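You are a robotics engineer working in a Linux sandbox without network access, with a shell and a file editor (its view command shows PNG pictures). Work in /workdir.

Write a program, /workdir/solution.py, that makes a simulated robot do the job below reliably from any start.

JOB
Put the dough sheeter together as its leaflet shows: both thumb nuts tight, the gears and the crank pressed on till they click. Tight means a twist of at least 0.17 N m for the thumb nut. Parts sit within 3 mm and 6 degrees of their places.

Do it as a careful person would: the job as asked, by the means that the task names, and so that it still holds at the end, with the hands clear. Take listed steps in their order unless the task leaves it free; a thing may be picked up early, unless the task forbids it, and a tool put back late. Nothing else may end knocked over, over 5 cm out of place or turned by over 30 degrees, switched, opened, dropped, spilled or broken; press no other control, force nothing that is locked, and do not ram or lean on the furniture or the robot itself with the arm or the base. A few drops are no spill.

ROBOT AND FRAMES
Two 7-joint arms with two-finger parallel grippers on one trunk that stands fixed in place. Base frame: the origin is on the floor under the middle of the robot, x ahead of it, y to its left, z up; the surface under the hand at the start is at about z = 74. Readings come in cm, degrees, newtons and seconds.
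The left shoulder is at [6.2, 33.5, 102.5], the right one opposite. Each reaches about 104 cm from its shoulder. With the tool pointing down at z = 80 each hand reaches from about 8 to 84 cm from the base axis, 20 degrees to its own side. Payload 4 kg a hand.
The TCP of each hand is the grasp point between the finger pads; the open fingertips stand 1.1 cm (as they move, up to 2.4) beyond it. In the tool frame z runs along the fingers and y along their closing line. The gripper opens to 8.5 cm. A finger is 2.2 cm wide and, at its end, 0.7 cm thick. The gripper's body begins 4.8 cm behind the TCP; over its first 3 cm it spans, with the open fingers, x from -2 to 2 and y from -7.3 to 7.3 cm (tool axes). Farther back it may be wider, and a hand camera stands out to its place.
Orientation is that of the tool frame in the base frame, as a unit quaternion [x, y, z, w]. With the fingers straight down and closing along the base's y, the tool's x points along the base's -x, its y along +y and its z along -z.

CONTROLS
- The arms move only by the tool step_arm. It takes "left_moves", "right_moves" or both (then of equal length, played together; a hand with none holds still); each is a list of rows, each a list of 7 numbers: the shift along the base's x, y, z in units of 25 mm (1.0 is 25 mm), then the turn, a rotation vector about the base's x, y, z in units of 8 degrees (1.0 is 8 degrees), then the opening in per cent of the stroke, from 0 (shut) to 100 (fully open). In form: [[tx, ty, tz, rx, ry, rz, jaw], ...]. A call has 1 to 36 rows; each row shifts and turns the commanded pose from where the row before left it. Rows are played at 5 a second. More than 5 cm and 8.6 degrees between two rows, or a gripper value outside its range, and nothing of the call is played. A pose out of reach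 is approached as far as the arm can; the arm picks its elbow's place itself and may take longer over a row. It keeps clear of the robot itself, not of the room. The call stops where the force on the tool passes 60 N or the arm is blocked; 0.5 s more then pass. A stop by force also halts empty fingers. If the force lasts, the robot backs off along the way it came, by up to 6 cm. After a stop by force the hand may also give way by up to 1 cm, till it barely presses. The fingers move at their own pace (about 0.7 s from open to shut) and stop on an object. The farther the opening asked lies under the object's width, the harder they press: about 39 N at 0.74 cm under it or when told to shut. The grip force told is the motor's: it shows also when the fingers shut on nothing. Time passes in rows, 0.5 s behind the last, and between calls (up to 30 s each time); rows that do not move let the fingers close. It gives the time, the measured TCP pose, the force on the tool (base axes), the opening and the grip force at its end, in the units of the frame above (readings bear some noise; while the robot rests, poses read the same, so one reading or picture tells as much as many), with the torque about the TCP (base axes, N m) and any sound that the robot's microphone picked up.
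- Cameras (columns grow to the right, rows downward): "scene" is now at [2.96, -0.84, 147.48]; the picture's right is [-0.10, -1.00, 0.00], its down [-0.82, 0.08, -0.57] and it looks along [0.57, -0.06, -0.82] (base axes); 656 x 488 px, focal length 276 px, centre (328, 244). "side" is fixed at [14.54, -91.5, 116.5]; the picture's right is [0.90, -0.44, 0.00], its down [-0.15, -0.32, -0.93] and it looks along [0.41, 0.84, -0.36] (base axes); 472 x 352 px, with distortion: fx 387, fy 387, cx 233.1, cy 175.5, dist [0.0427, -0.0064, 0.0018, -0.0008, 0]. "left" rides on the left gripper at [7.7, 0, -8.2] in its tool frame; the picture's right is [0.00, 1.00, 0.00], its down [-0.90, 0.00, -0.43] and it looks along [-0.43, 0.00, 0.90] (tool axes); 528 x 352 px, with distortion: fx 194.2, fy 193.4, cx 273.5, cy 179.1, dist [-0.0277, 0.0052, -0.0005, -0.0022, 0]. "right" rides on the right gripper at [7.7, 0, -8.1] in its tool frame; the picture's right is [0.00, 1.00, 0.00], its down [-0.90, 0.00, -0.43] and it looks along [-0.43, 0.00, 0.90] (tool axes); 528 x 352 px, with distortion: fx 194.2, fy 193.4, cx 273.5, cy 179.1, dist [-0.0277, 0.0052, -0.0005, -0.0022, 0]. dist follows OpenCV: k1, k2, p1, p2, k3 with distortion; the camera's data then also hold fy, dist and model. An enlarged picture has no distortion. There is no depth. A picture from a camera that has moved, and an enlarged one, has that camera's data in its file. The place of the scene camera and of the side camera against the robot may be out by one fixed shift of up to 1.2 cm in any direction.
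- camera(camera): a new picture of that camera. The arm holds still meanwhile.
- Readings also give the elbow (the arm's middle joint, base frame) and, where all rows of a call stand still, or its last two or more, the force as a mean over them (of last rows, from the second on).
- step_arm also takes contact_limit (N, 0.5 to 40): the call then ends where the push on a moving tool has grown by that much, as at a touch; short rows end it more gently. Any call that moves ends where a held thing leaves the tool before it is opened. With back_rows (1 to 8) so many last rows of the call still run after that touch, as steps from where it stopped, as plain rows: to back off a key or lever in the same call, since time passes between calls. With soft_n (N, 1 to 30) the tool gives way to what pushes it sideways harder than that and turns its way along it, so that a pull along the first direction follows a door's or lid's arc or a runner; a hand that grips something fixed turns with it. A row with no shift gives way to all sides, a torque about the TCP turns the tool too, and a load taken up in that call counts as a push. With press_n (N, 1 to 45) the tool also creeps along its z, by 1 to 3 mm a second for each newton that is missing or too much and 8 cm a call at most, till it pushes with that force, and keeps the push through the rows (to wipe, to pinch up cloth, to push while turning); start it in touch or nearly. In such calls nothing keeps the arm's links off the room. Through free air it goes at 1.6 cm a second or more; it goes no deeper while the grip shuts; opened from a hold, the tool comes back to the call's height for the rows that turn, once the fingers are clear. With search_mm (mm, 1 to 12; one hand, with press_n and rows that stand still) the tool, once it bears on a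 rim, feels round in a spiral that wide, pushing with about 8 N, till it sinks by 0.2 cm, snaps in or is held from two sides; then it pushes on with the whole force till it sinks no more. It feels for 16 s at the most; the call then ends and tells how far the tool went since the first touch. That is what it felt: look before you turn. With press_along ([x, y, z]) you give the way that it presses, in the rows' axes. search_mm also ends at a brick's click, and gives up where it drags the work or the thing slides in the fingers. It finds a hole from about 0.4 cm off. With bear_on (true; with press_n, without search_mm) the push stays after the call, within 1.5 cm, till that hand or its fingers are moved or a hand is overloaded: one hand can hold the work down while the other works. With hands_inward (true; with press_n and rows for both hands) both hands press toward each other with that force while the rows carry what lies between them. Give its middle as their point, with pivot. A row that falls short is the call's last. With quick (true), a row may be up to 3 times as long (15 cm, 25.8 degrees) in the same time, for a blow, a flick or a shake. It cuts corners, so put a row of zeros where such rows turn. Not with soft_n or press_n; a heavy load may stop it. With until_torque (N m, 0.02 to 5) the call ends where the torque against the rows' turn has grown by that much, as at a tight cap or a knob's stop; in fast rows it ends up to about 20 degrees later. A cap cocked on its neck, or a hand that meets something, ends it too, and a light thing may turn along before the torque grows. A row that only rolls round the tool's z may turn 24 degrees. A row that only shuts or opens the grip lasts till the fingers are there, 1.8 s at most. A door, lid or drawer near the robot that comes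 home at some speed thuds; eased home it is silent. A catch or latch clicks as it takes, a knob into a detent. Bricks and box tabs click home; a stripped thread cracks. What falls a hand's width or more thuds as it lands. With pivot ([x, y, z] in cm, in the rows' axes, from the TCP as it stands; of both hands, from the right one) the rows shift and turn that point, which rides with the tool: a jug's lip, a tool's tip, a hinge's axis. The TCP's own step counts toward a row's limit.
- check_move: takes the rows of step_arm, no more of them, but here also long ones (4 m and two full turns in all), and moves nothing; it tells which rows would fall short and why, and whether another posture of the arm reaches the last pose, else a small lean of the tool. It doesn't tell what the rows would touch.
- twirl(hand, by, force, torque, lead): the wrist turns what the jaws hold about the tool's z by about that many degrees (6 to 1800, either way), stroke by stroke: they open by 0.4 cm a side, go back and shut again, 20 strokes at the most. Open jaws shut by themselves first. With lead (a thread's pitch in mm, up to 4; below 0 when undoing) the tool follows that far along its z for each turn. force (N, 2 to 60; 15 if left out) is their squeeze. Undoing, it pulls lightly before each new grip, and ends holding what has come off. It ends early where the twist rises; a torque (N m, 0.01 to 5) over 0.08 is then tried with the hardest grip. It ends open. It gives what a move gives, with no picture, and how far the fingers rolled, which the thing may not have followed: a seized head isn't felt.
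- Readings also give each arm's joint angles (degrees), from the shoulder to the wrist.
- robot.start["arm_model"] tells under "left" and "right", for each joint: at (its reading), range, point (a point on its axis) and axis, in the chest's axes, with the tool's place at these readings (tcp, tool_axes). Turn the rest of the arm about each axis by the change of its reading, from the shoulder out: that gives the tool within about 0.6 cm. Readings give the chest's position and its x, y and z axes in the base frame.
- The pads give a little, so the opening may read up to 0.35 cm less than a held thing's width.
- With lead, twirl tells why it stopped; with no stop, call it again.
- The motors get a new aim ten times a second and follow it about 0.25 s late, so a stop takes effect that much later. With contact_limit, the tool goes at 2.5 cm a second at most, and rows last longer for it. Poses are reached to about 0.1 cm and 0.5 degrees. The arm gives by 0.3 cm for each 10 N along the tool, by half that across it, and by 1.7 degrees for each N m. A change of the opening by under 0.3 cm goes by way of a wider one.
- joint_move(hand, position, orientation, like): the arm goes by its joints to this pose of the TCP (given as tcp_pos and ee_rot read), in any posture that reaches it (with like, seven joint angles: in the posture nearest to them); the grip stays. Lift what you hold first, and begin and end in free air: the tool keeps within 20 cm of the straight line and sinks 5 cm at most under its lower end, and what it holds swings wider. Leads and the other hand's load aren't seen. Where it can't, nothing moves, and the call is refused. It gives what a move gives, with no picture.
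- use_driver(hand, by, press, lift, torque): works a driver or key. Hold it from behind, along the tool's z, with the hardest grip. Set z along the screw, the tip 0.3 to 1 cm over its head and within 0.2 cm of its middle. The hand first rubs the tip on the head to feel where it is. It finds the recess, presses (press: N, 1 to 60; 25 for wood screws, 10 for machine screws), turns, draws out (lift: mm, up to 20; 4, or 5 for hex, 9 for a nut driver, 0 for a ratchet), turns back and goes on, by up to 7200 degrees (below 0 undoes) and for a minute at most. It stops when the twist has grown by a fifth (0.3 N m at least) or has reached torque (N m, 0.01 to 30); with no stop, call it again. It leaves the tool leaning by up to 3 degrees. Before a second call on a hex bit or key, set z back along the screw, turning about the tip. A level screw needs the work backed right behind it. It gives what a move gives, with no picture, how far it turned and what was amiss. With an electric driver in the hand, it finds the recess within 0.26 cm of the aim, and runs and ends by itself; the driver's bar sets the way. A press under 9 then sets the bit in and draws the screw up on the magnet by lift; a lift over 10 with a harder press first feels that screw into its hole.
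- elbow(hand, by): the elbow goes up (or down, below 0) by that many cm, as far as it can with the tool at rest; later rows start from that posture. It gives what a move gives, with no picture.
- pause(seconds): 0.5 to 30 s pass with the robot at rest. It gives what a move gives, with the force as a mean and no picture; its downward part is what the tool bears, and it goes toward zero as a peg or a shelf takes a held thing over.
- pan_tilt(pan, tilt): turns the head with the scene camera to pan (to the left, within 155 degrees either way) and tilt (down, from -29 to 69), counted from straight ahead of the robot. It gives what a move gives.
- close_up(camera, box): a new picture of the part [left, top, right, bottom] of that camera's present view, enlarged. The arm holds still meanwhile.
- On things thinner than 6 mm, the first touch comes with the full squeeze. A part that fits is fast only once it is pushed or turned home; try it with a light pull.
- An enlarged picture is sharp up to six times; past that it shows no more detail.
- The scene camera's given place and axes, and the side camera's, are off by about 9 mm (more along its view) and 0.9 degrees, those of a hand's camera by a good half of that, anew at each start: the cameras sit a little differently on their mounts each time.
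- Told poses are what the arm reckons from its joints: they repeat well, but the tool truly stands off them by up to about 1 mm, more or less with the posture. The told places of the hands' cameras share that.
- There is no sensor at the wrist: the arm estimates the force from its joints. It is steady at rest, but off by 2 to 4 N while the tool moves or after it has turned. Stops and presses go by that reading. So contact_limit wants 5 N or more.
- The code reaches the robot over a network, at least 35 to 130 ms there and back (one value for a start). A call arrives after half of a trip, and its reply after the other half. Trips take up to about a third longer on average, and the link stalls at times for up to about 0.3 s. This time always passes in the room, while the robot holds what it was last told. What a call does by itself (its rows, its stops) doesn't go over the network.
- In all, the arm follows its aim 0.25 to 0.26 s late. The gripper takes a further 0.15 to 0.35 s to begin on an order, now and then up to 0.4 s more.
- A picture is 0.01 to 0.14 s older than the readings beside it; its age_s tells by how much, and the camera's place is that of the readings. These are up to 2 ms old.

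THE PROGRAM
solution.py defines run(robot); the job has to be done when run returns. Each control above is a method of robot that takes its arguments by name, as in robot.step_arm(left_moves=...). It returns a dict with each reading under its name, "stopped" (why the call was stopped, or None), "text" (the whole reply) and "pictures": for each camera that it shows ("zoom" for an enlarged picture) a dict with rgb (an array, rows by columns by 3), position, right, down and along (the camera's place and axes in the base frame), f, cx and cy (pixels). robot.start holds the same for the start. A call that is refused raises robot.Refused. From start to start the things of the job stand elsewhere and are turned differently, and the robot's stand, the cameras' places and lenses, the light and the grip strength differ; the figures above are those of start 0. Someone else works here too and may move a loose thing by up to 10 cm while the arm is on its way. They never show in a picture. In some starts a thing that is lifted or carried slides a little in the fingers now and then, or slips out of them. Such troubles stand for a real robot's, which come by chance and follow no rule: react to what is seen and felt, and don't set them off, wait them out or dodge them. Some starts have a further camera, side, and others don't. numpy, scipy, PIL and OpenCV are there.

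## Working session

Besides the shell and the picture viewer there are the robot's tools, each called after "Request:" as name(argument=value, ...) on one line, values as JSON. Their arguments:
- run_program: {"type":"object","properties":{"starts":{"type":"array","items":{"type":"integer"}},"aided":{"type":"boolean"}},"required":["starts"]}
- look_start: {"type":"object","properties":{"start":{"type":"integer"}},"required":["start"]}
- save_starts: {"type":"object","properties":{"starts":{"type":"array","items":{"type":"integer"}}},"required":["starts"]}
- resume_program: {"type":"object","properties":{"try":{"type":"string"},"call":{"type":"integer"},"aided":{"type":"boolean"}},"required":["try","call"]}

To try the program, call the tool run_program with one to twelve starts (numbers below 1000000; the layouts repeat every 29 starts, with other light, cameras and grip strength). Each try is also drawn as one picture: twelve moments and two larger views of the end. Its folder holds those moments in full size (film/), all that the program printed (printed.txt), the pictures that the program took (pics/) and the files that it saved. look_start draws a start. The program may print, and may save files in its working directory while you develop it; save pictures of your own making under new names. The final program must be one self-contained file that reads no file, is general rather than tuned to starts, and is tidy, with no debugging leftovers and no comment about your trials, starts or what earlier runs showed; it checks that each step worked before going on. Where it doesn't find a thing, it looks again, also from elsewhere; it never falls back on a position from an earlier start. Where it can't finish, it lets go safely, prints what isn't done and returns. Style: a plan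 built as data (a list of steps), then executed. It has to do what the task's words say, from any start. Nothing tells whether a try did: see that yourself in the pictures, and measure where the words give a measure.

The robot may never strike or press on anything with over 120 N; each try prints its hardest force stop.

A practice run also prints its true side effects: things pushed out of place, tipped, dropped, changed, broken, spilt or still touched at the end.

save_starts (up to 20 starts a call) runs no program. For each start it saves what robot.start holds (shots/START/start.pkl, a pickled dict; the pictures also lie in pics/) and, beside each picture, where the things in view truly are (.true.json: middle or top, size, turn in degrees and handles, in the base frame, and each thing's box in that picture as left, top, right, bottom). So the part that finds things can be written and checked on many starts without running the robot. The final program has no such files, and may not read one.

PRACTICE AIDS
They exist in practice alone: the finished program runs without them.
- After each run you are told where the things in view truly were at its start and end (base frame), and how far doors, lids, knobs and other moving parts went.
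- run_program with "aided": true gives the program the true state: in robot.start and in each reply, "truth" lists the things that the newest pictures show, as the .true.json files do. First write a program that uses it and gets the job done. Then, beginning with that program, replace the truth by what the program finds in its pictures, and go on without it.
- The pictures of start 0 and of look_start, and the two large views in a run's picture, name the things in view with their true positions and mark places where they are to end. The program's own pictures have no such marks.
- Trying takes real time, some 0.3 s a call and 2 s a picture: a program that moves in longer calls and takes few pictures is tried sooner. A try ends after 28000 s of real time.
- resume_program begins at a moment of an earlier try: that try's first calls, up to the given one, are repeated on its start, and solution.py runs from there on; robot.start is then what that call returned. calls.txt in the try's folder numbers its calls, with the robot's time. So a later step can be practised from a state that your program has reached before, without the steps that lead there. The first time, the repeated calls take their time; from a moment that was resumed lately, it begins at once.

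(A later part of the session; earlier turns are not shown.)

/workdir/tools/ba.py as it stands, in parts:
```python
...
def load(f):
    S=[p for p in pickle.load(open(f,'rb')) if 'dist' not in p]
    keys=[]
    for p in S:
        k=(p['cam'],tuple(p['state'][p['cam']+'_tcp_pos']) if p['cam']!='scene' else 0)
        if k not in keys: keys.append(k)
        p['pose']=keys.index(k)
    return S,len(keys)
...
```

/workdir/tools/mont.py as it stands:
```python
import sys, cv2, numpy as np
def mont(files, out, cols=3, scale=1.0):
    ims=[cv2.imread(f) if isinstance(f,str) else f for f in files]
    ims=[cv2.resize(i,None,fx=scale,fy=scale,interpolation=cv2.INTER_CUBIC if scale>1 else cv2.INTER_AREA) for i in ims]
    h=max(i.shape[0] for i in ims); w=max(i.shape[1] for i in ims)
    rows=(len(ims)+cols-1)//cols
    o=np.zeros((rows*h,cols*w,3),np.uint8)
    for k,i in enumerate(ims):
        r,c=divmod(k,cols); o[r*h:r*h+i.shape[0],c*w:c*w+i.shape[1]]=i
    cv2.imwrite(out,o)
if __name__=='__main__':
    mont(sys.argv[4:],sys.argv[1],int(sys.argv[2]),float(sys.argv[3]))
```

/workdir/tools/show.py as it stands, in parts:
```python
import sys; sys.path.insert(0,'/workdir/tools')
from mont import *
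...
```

View /workdir/view/a.png

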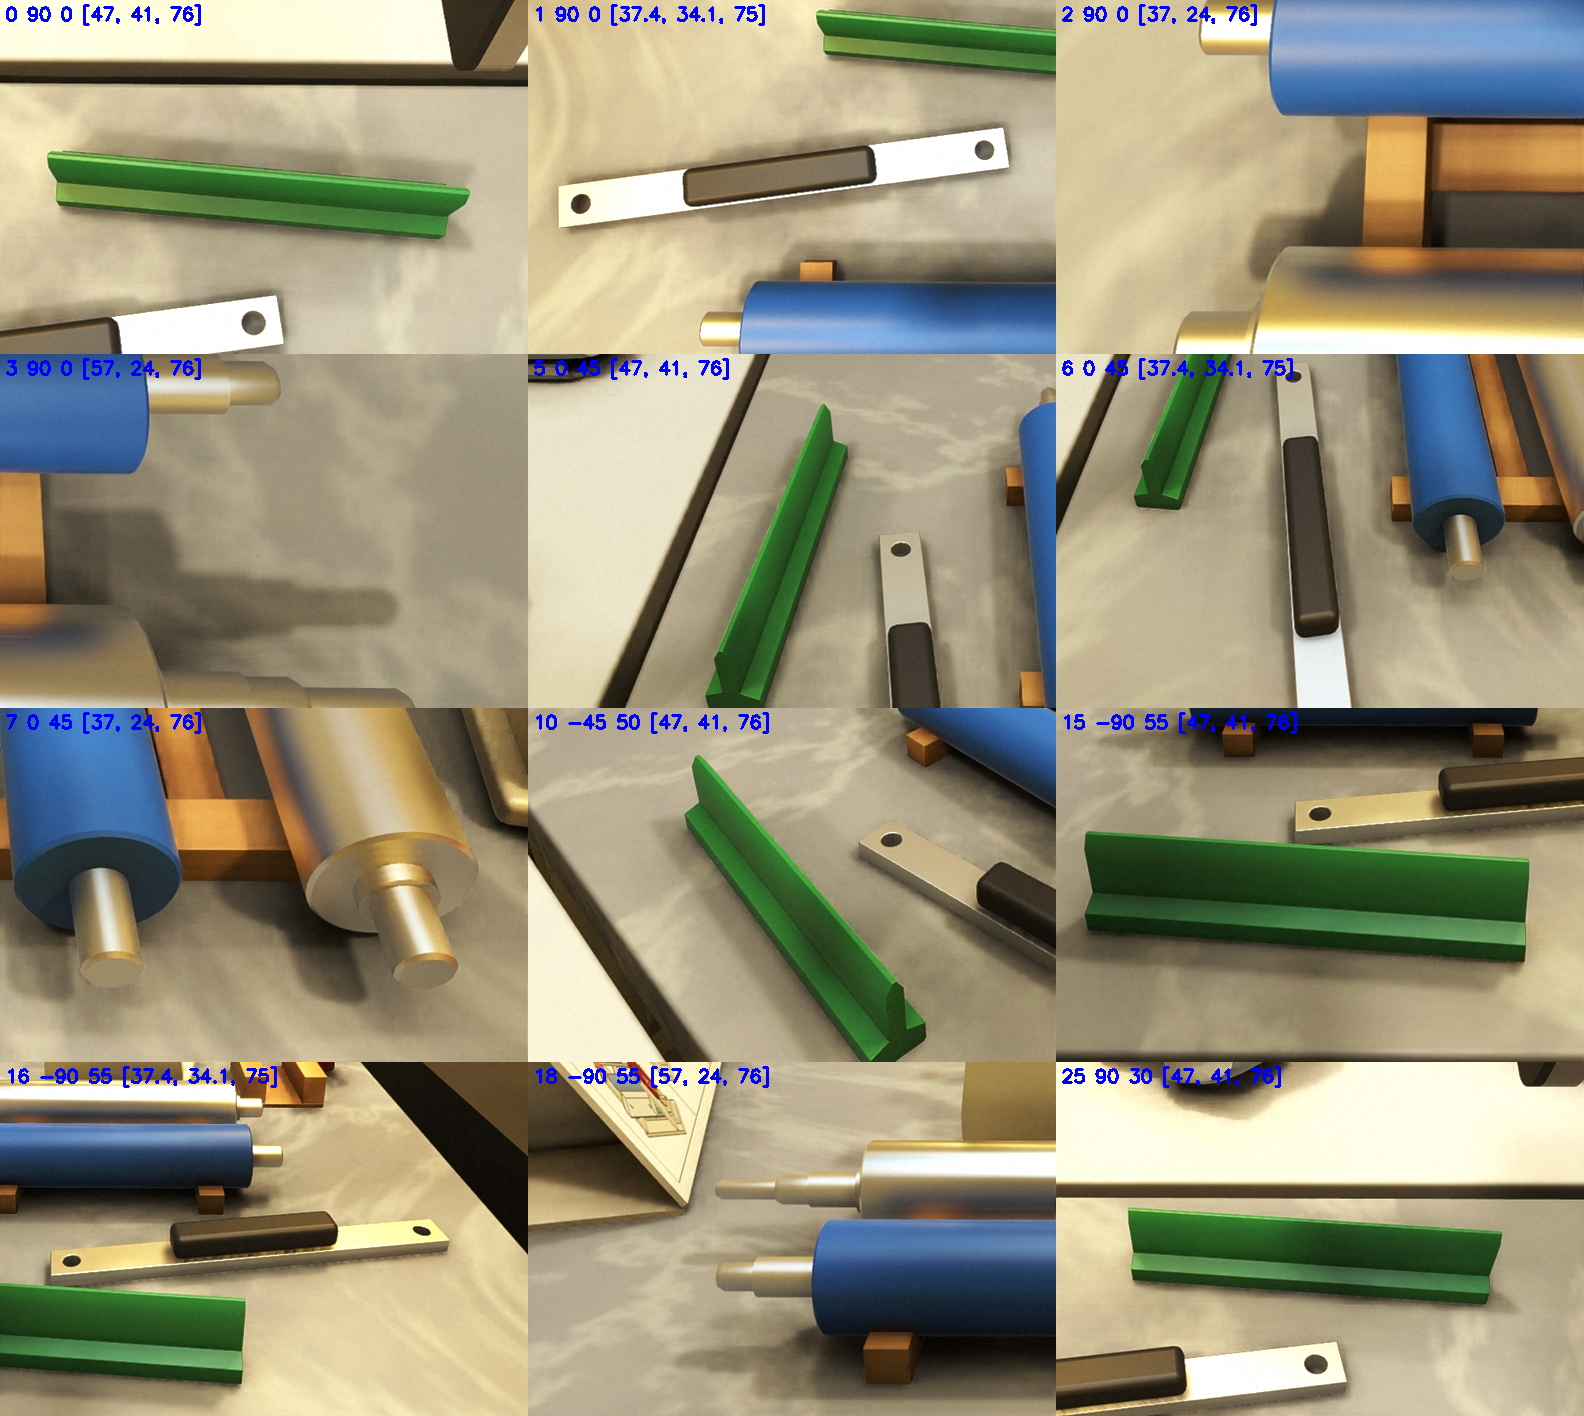

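View /workdir/view/b.png

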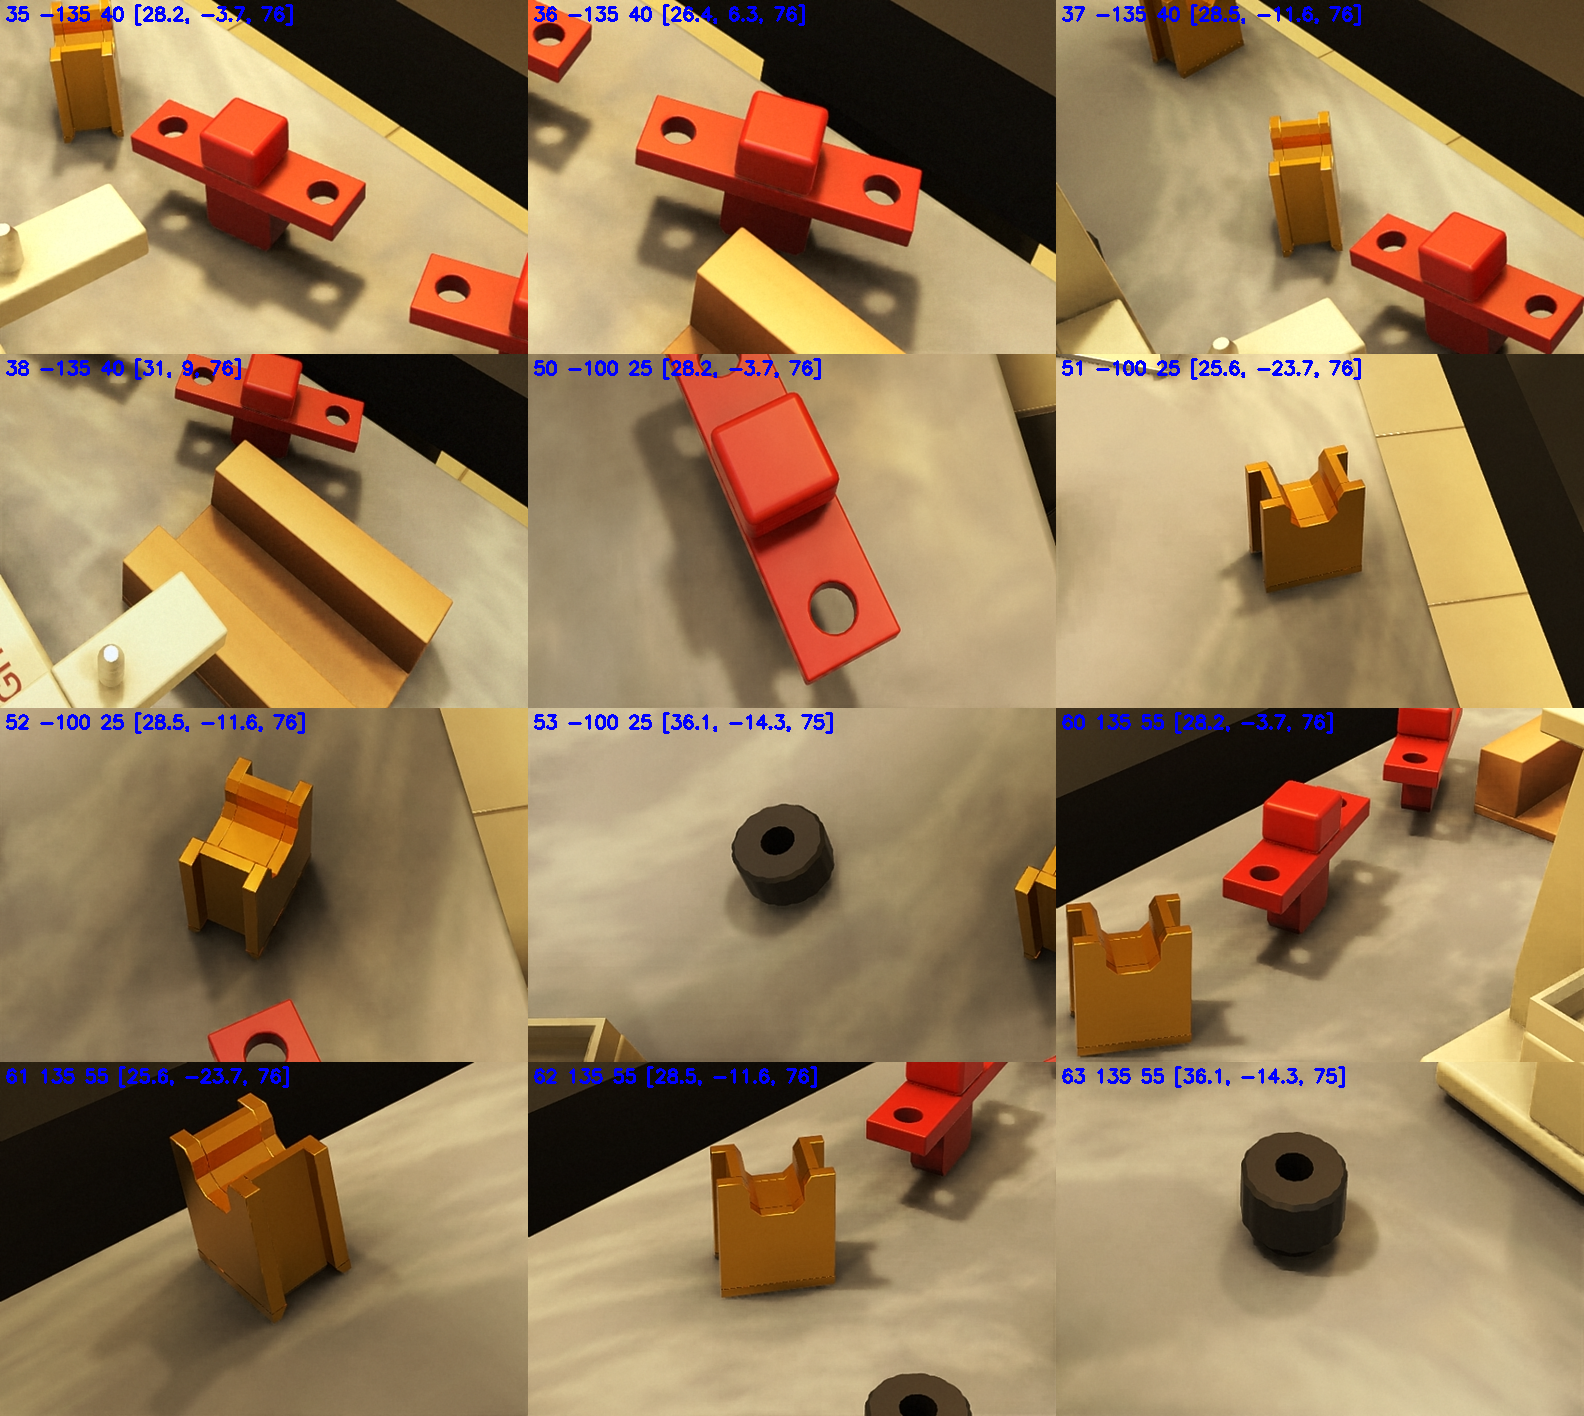

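View /workdir/view/c.png

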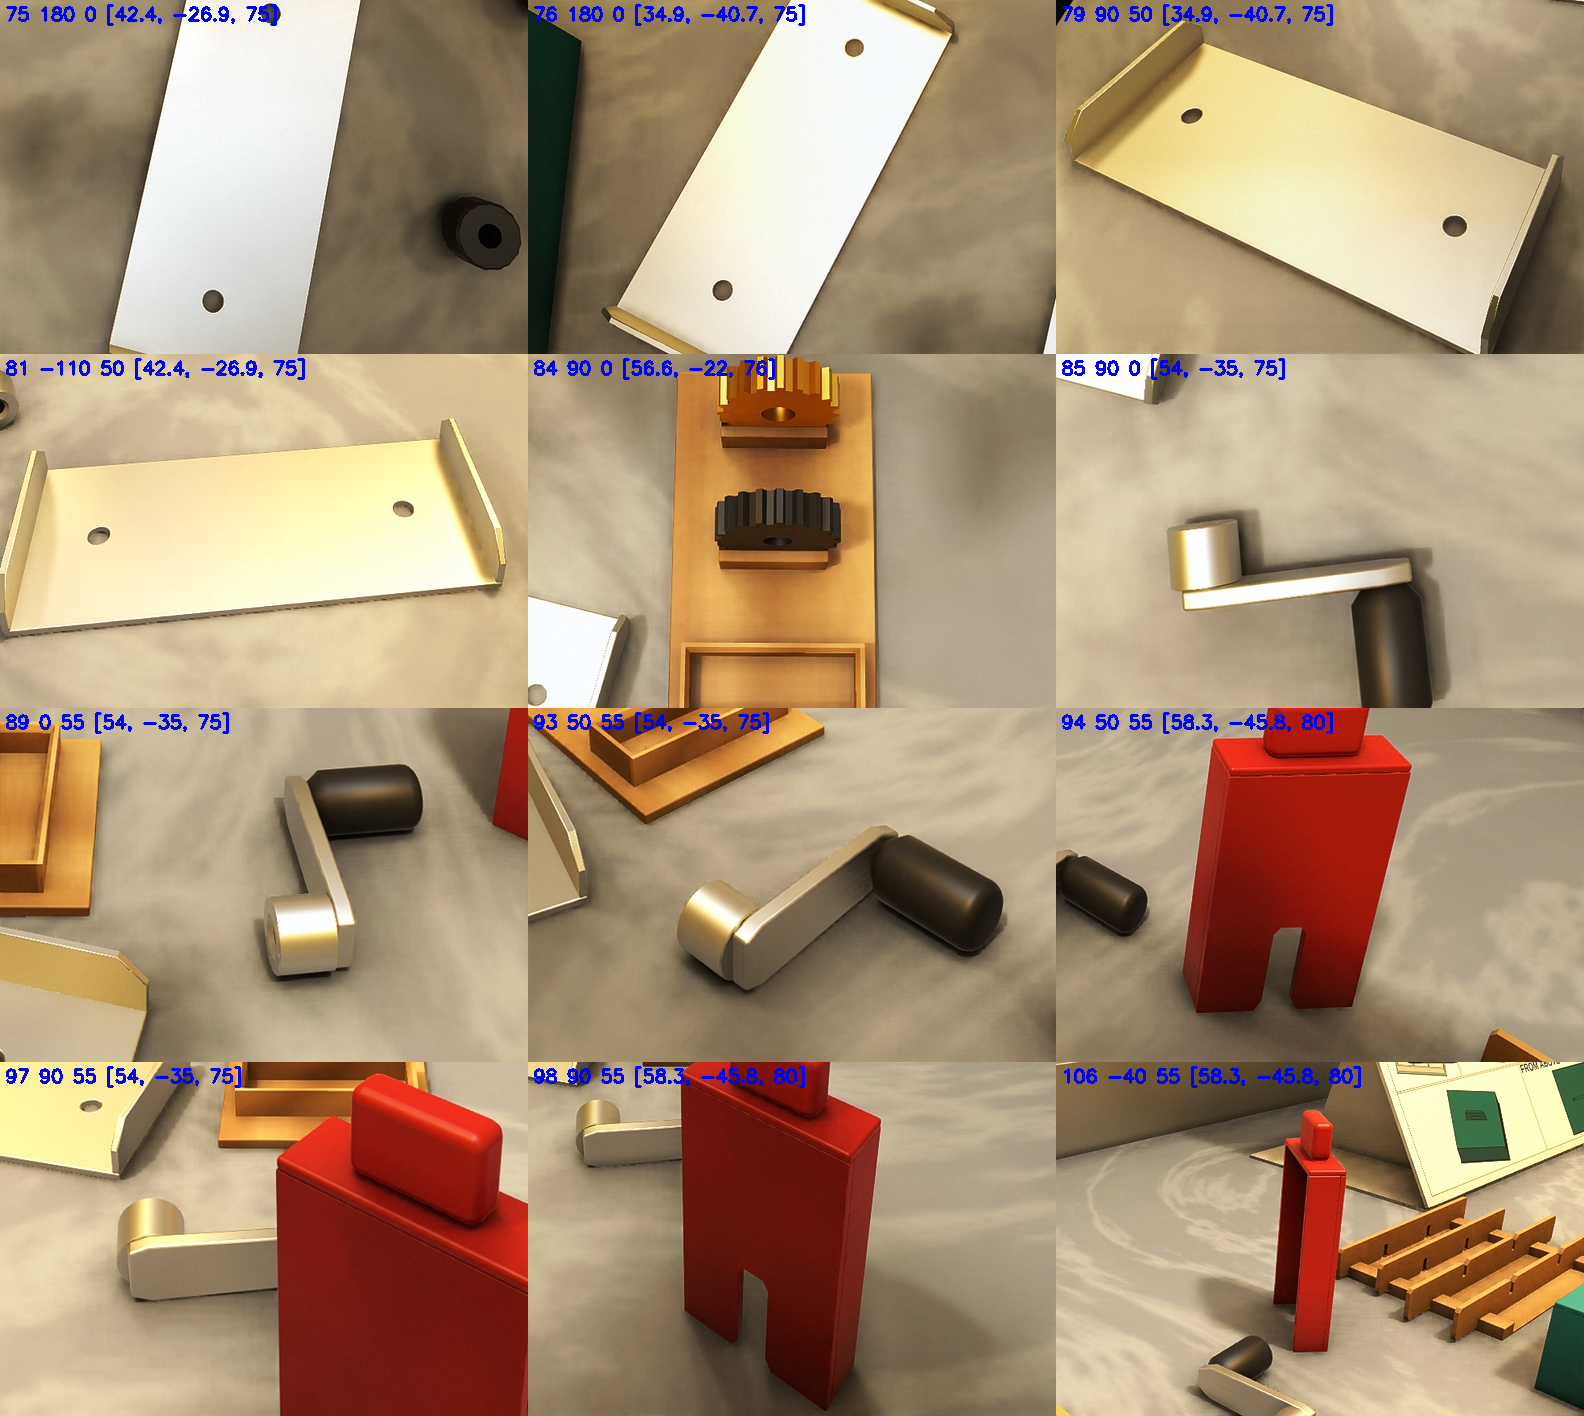

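```bash
cd /workdir; sleep 45; cat data/ba2.txt; cat > tools/ortho.py <<'E'
import sys; sys.path.insert(0,'/workdir/tools')
from mont import *
import pickle
from scipy.spatial.transform import Rotation as Ro
def ortho(p,org,yaw,ax,val,ur,vr,ppc=50,grid=1.0):
    R=Ro.from_euler('z',yaw,degrees=True).as_matrix()
    a,b=[i for i in range(3) if i!='xyz'.index(ax)]
    u=np.arange(ur[0],ur[1],1/ppc); v=np.arange(vr[1],vr[0],-1/ppc)
    P=np.zeros((len(v),len(u),3)); P[...,a]=u[None]; P[...,b]=v[:,None]; P[...,'xyz'.index(ax)]=val
    c=(P@R.T+org-p['O'])@p['C']; m=(c[...,:2]/c[...,2:]*p['K'][0]+p['K'][1:]).astype(np.float32)
    im=cv2.remap(p['rgb'][:,:,::-1],m[...,0],m[...,1],cv2.INTER_CUBIC); o=im.copy()
    for g in np.arange(np.ceil(ur[0]/grid)*grid,ur[1],grid):
        x=int(round((g-ur[0])*ppc)); cv2.line(o,(x,0),(x,len(v)),(255,255,0),1)
    for g in np.arange(np.ceil(vr[0]/grid)*grid,vr[1],grid):
        y=int(round((vr[1]-g)*ppc)); cv2.line(o,(0,y),(len(u),y),(255,255,0),1)
    im=cv2.addWeighted(im,0.65,o,0.35,0)
    for g in range(int(np.ceil(ur[0])),int(ur[1])+1): cv2.putText(im,str(g),(int((g-ur[0])*ppc)+1,len(v)-3),0,0.4,(255,0,0),1)
    for g in range(int(np.ceil(vr[0])),int(vr[1])+1): cv2.putText(im,str(g),(1,int((vr[1]-g)*ppc)-1),0,0.4,(255,0,0),1)
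    cv2.putText(im,f'{ax}={val}',(25,14),0,0.5,(255,0,255),1)
    return im
def pack(ims,out,W=1600):
    rows=[];cur=[]
    for i in ims:
        if cur and sum(c.shape[1]+4 for c in cur)+i.shape[1]>W: rows.append(cur);cur=[]
        cur.append(i)
    rows.append(cur)
    o=np.zeros((sum(max(c.shape[0] for c in r)+4 for r in rows),max(sum(c.shape[1]+4 for c in r) for r in rows),3),np.uint8);y=0
    for r in rows:
        x=0
        for c in r: o[y:y+c.shape[0],x:x+c.shape[1]]=c; x+=c.shape[1]+4
        y+=max(c.shape[0] for c in r)+4
    cv2.imwrite('/workdir/view/'+out+'.png',o)
E
python3 - <<'E'
import sys; sys.path.insert(0,'/workdir/tools')
from ortho import *
S=pickle.load(open('data/frame9.pkl','rb'))
o=np.array([44,2.8,74])-1.4*np.array([np.cos(np.radians(-99)),np.sin(np.radians(-99)),0])
pack([ortho(S[66],o,-99,'x',10.1,(-9,9),(-1,19),38),ortho(S[42],o,-99,'y',-3.6,(-12,14),(-1,19),34),ortho(S[36],o,-99,'z',8.7,(-12,14),(-9,9),30),ortho(S[36],o,-99,'z',2,(-12,14),(-9,9),30)],'a')
E
```

```text
1266
table z 74.0606593297522 97
n 1266 median px 0.34399243330803864 cost 3174.7662418507457
[[-0.108 -0.023 -0.045 -0.362 -0.418 -0.209]
 [-0.196 -0.468 -0.742  0.012 -0.53  -0.014]
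 [-0.445 -0.126  1.291 -0.115 -0.304  0.37 ]] [ 0.349 -0.135 -0.423]
[[-0.183  0.019  0.038  0.     0.023  0.002]
 [ 0.104 -0.193  0.04  -0.017 -0.014 -0.007]
 [ 0.061  0.157  0.005  0.003 -0.015  0.018]
 [ 0.16  -0.048 -0.138  0.006 -0.007  0.034]
 [ 0.013  0.179 -0.004  0.035 -0.004 -0.   ]
 [-0.195 -0.093  0.069 -0.016  0.029 -0.019]
 [-0.116 -0.038 -0.037  0.002  0.021 -0.006]
 [-0.033  0.072  0.013  0.001  0.002 -0.022]
 [-0.142 -0.056  0.017 -0.004  0.013 -0.015]
 [ 0.096  0.043 -0.037  0.008 -0.006  0.014]
 [ 0.044 -0.04  -0.027 -0.007 -0.014  0.   ]
 [ 0.007 -0.04   0.048  0.007 -0.001 -0.009]
 [-0.011 -0.003 -0.043  0.02   0.023  0.016]
 [ 0.073  0.046  0.058 -0.004 -0.003 -0.031]
 [ 0.105 -0.001  0.057  0.    -0.001 -0.038]
 [ 0.015  0.028 -0.064  0.004 -0.003 -0.004]
 [-0.002  0.007 -0.035  0.016  0.014  0.012]
 [-0.072 -0.003 -0.019  0.02   0.008  0.011]
 [ 0.005  0.    -0.036  0.006  0.002 -0.004]
 [-0.001  0.017  0.082  0.008 -0.015  0.007]
 [ 0.021 -0.048  0.008 -0.034 -0.013  0.017]
 [-0.024 -0.024  0.005 -0.02  -0.009  0.018]
 [ 0.068 -0.042 -0.034  0.022 -0.047 -0.012]
 [-0.016  0.047  0.001 -0.025  0.007 -0.017]
 [ 0.022  0.01  -0.029  0.003  0.001 -0.001]]
```

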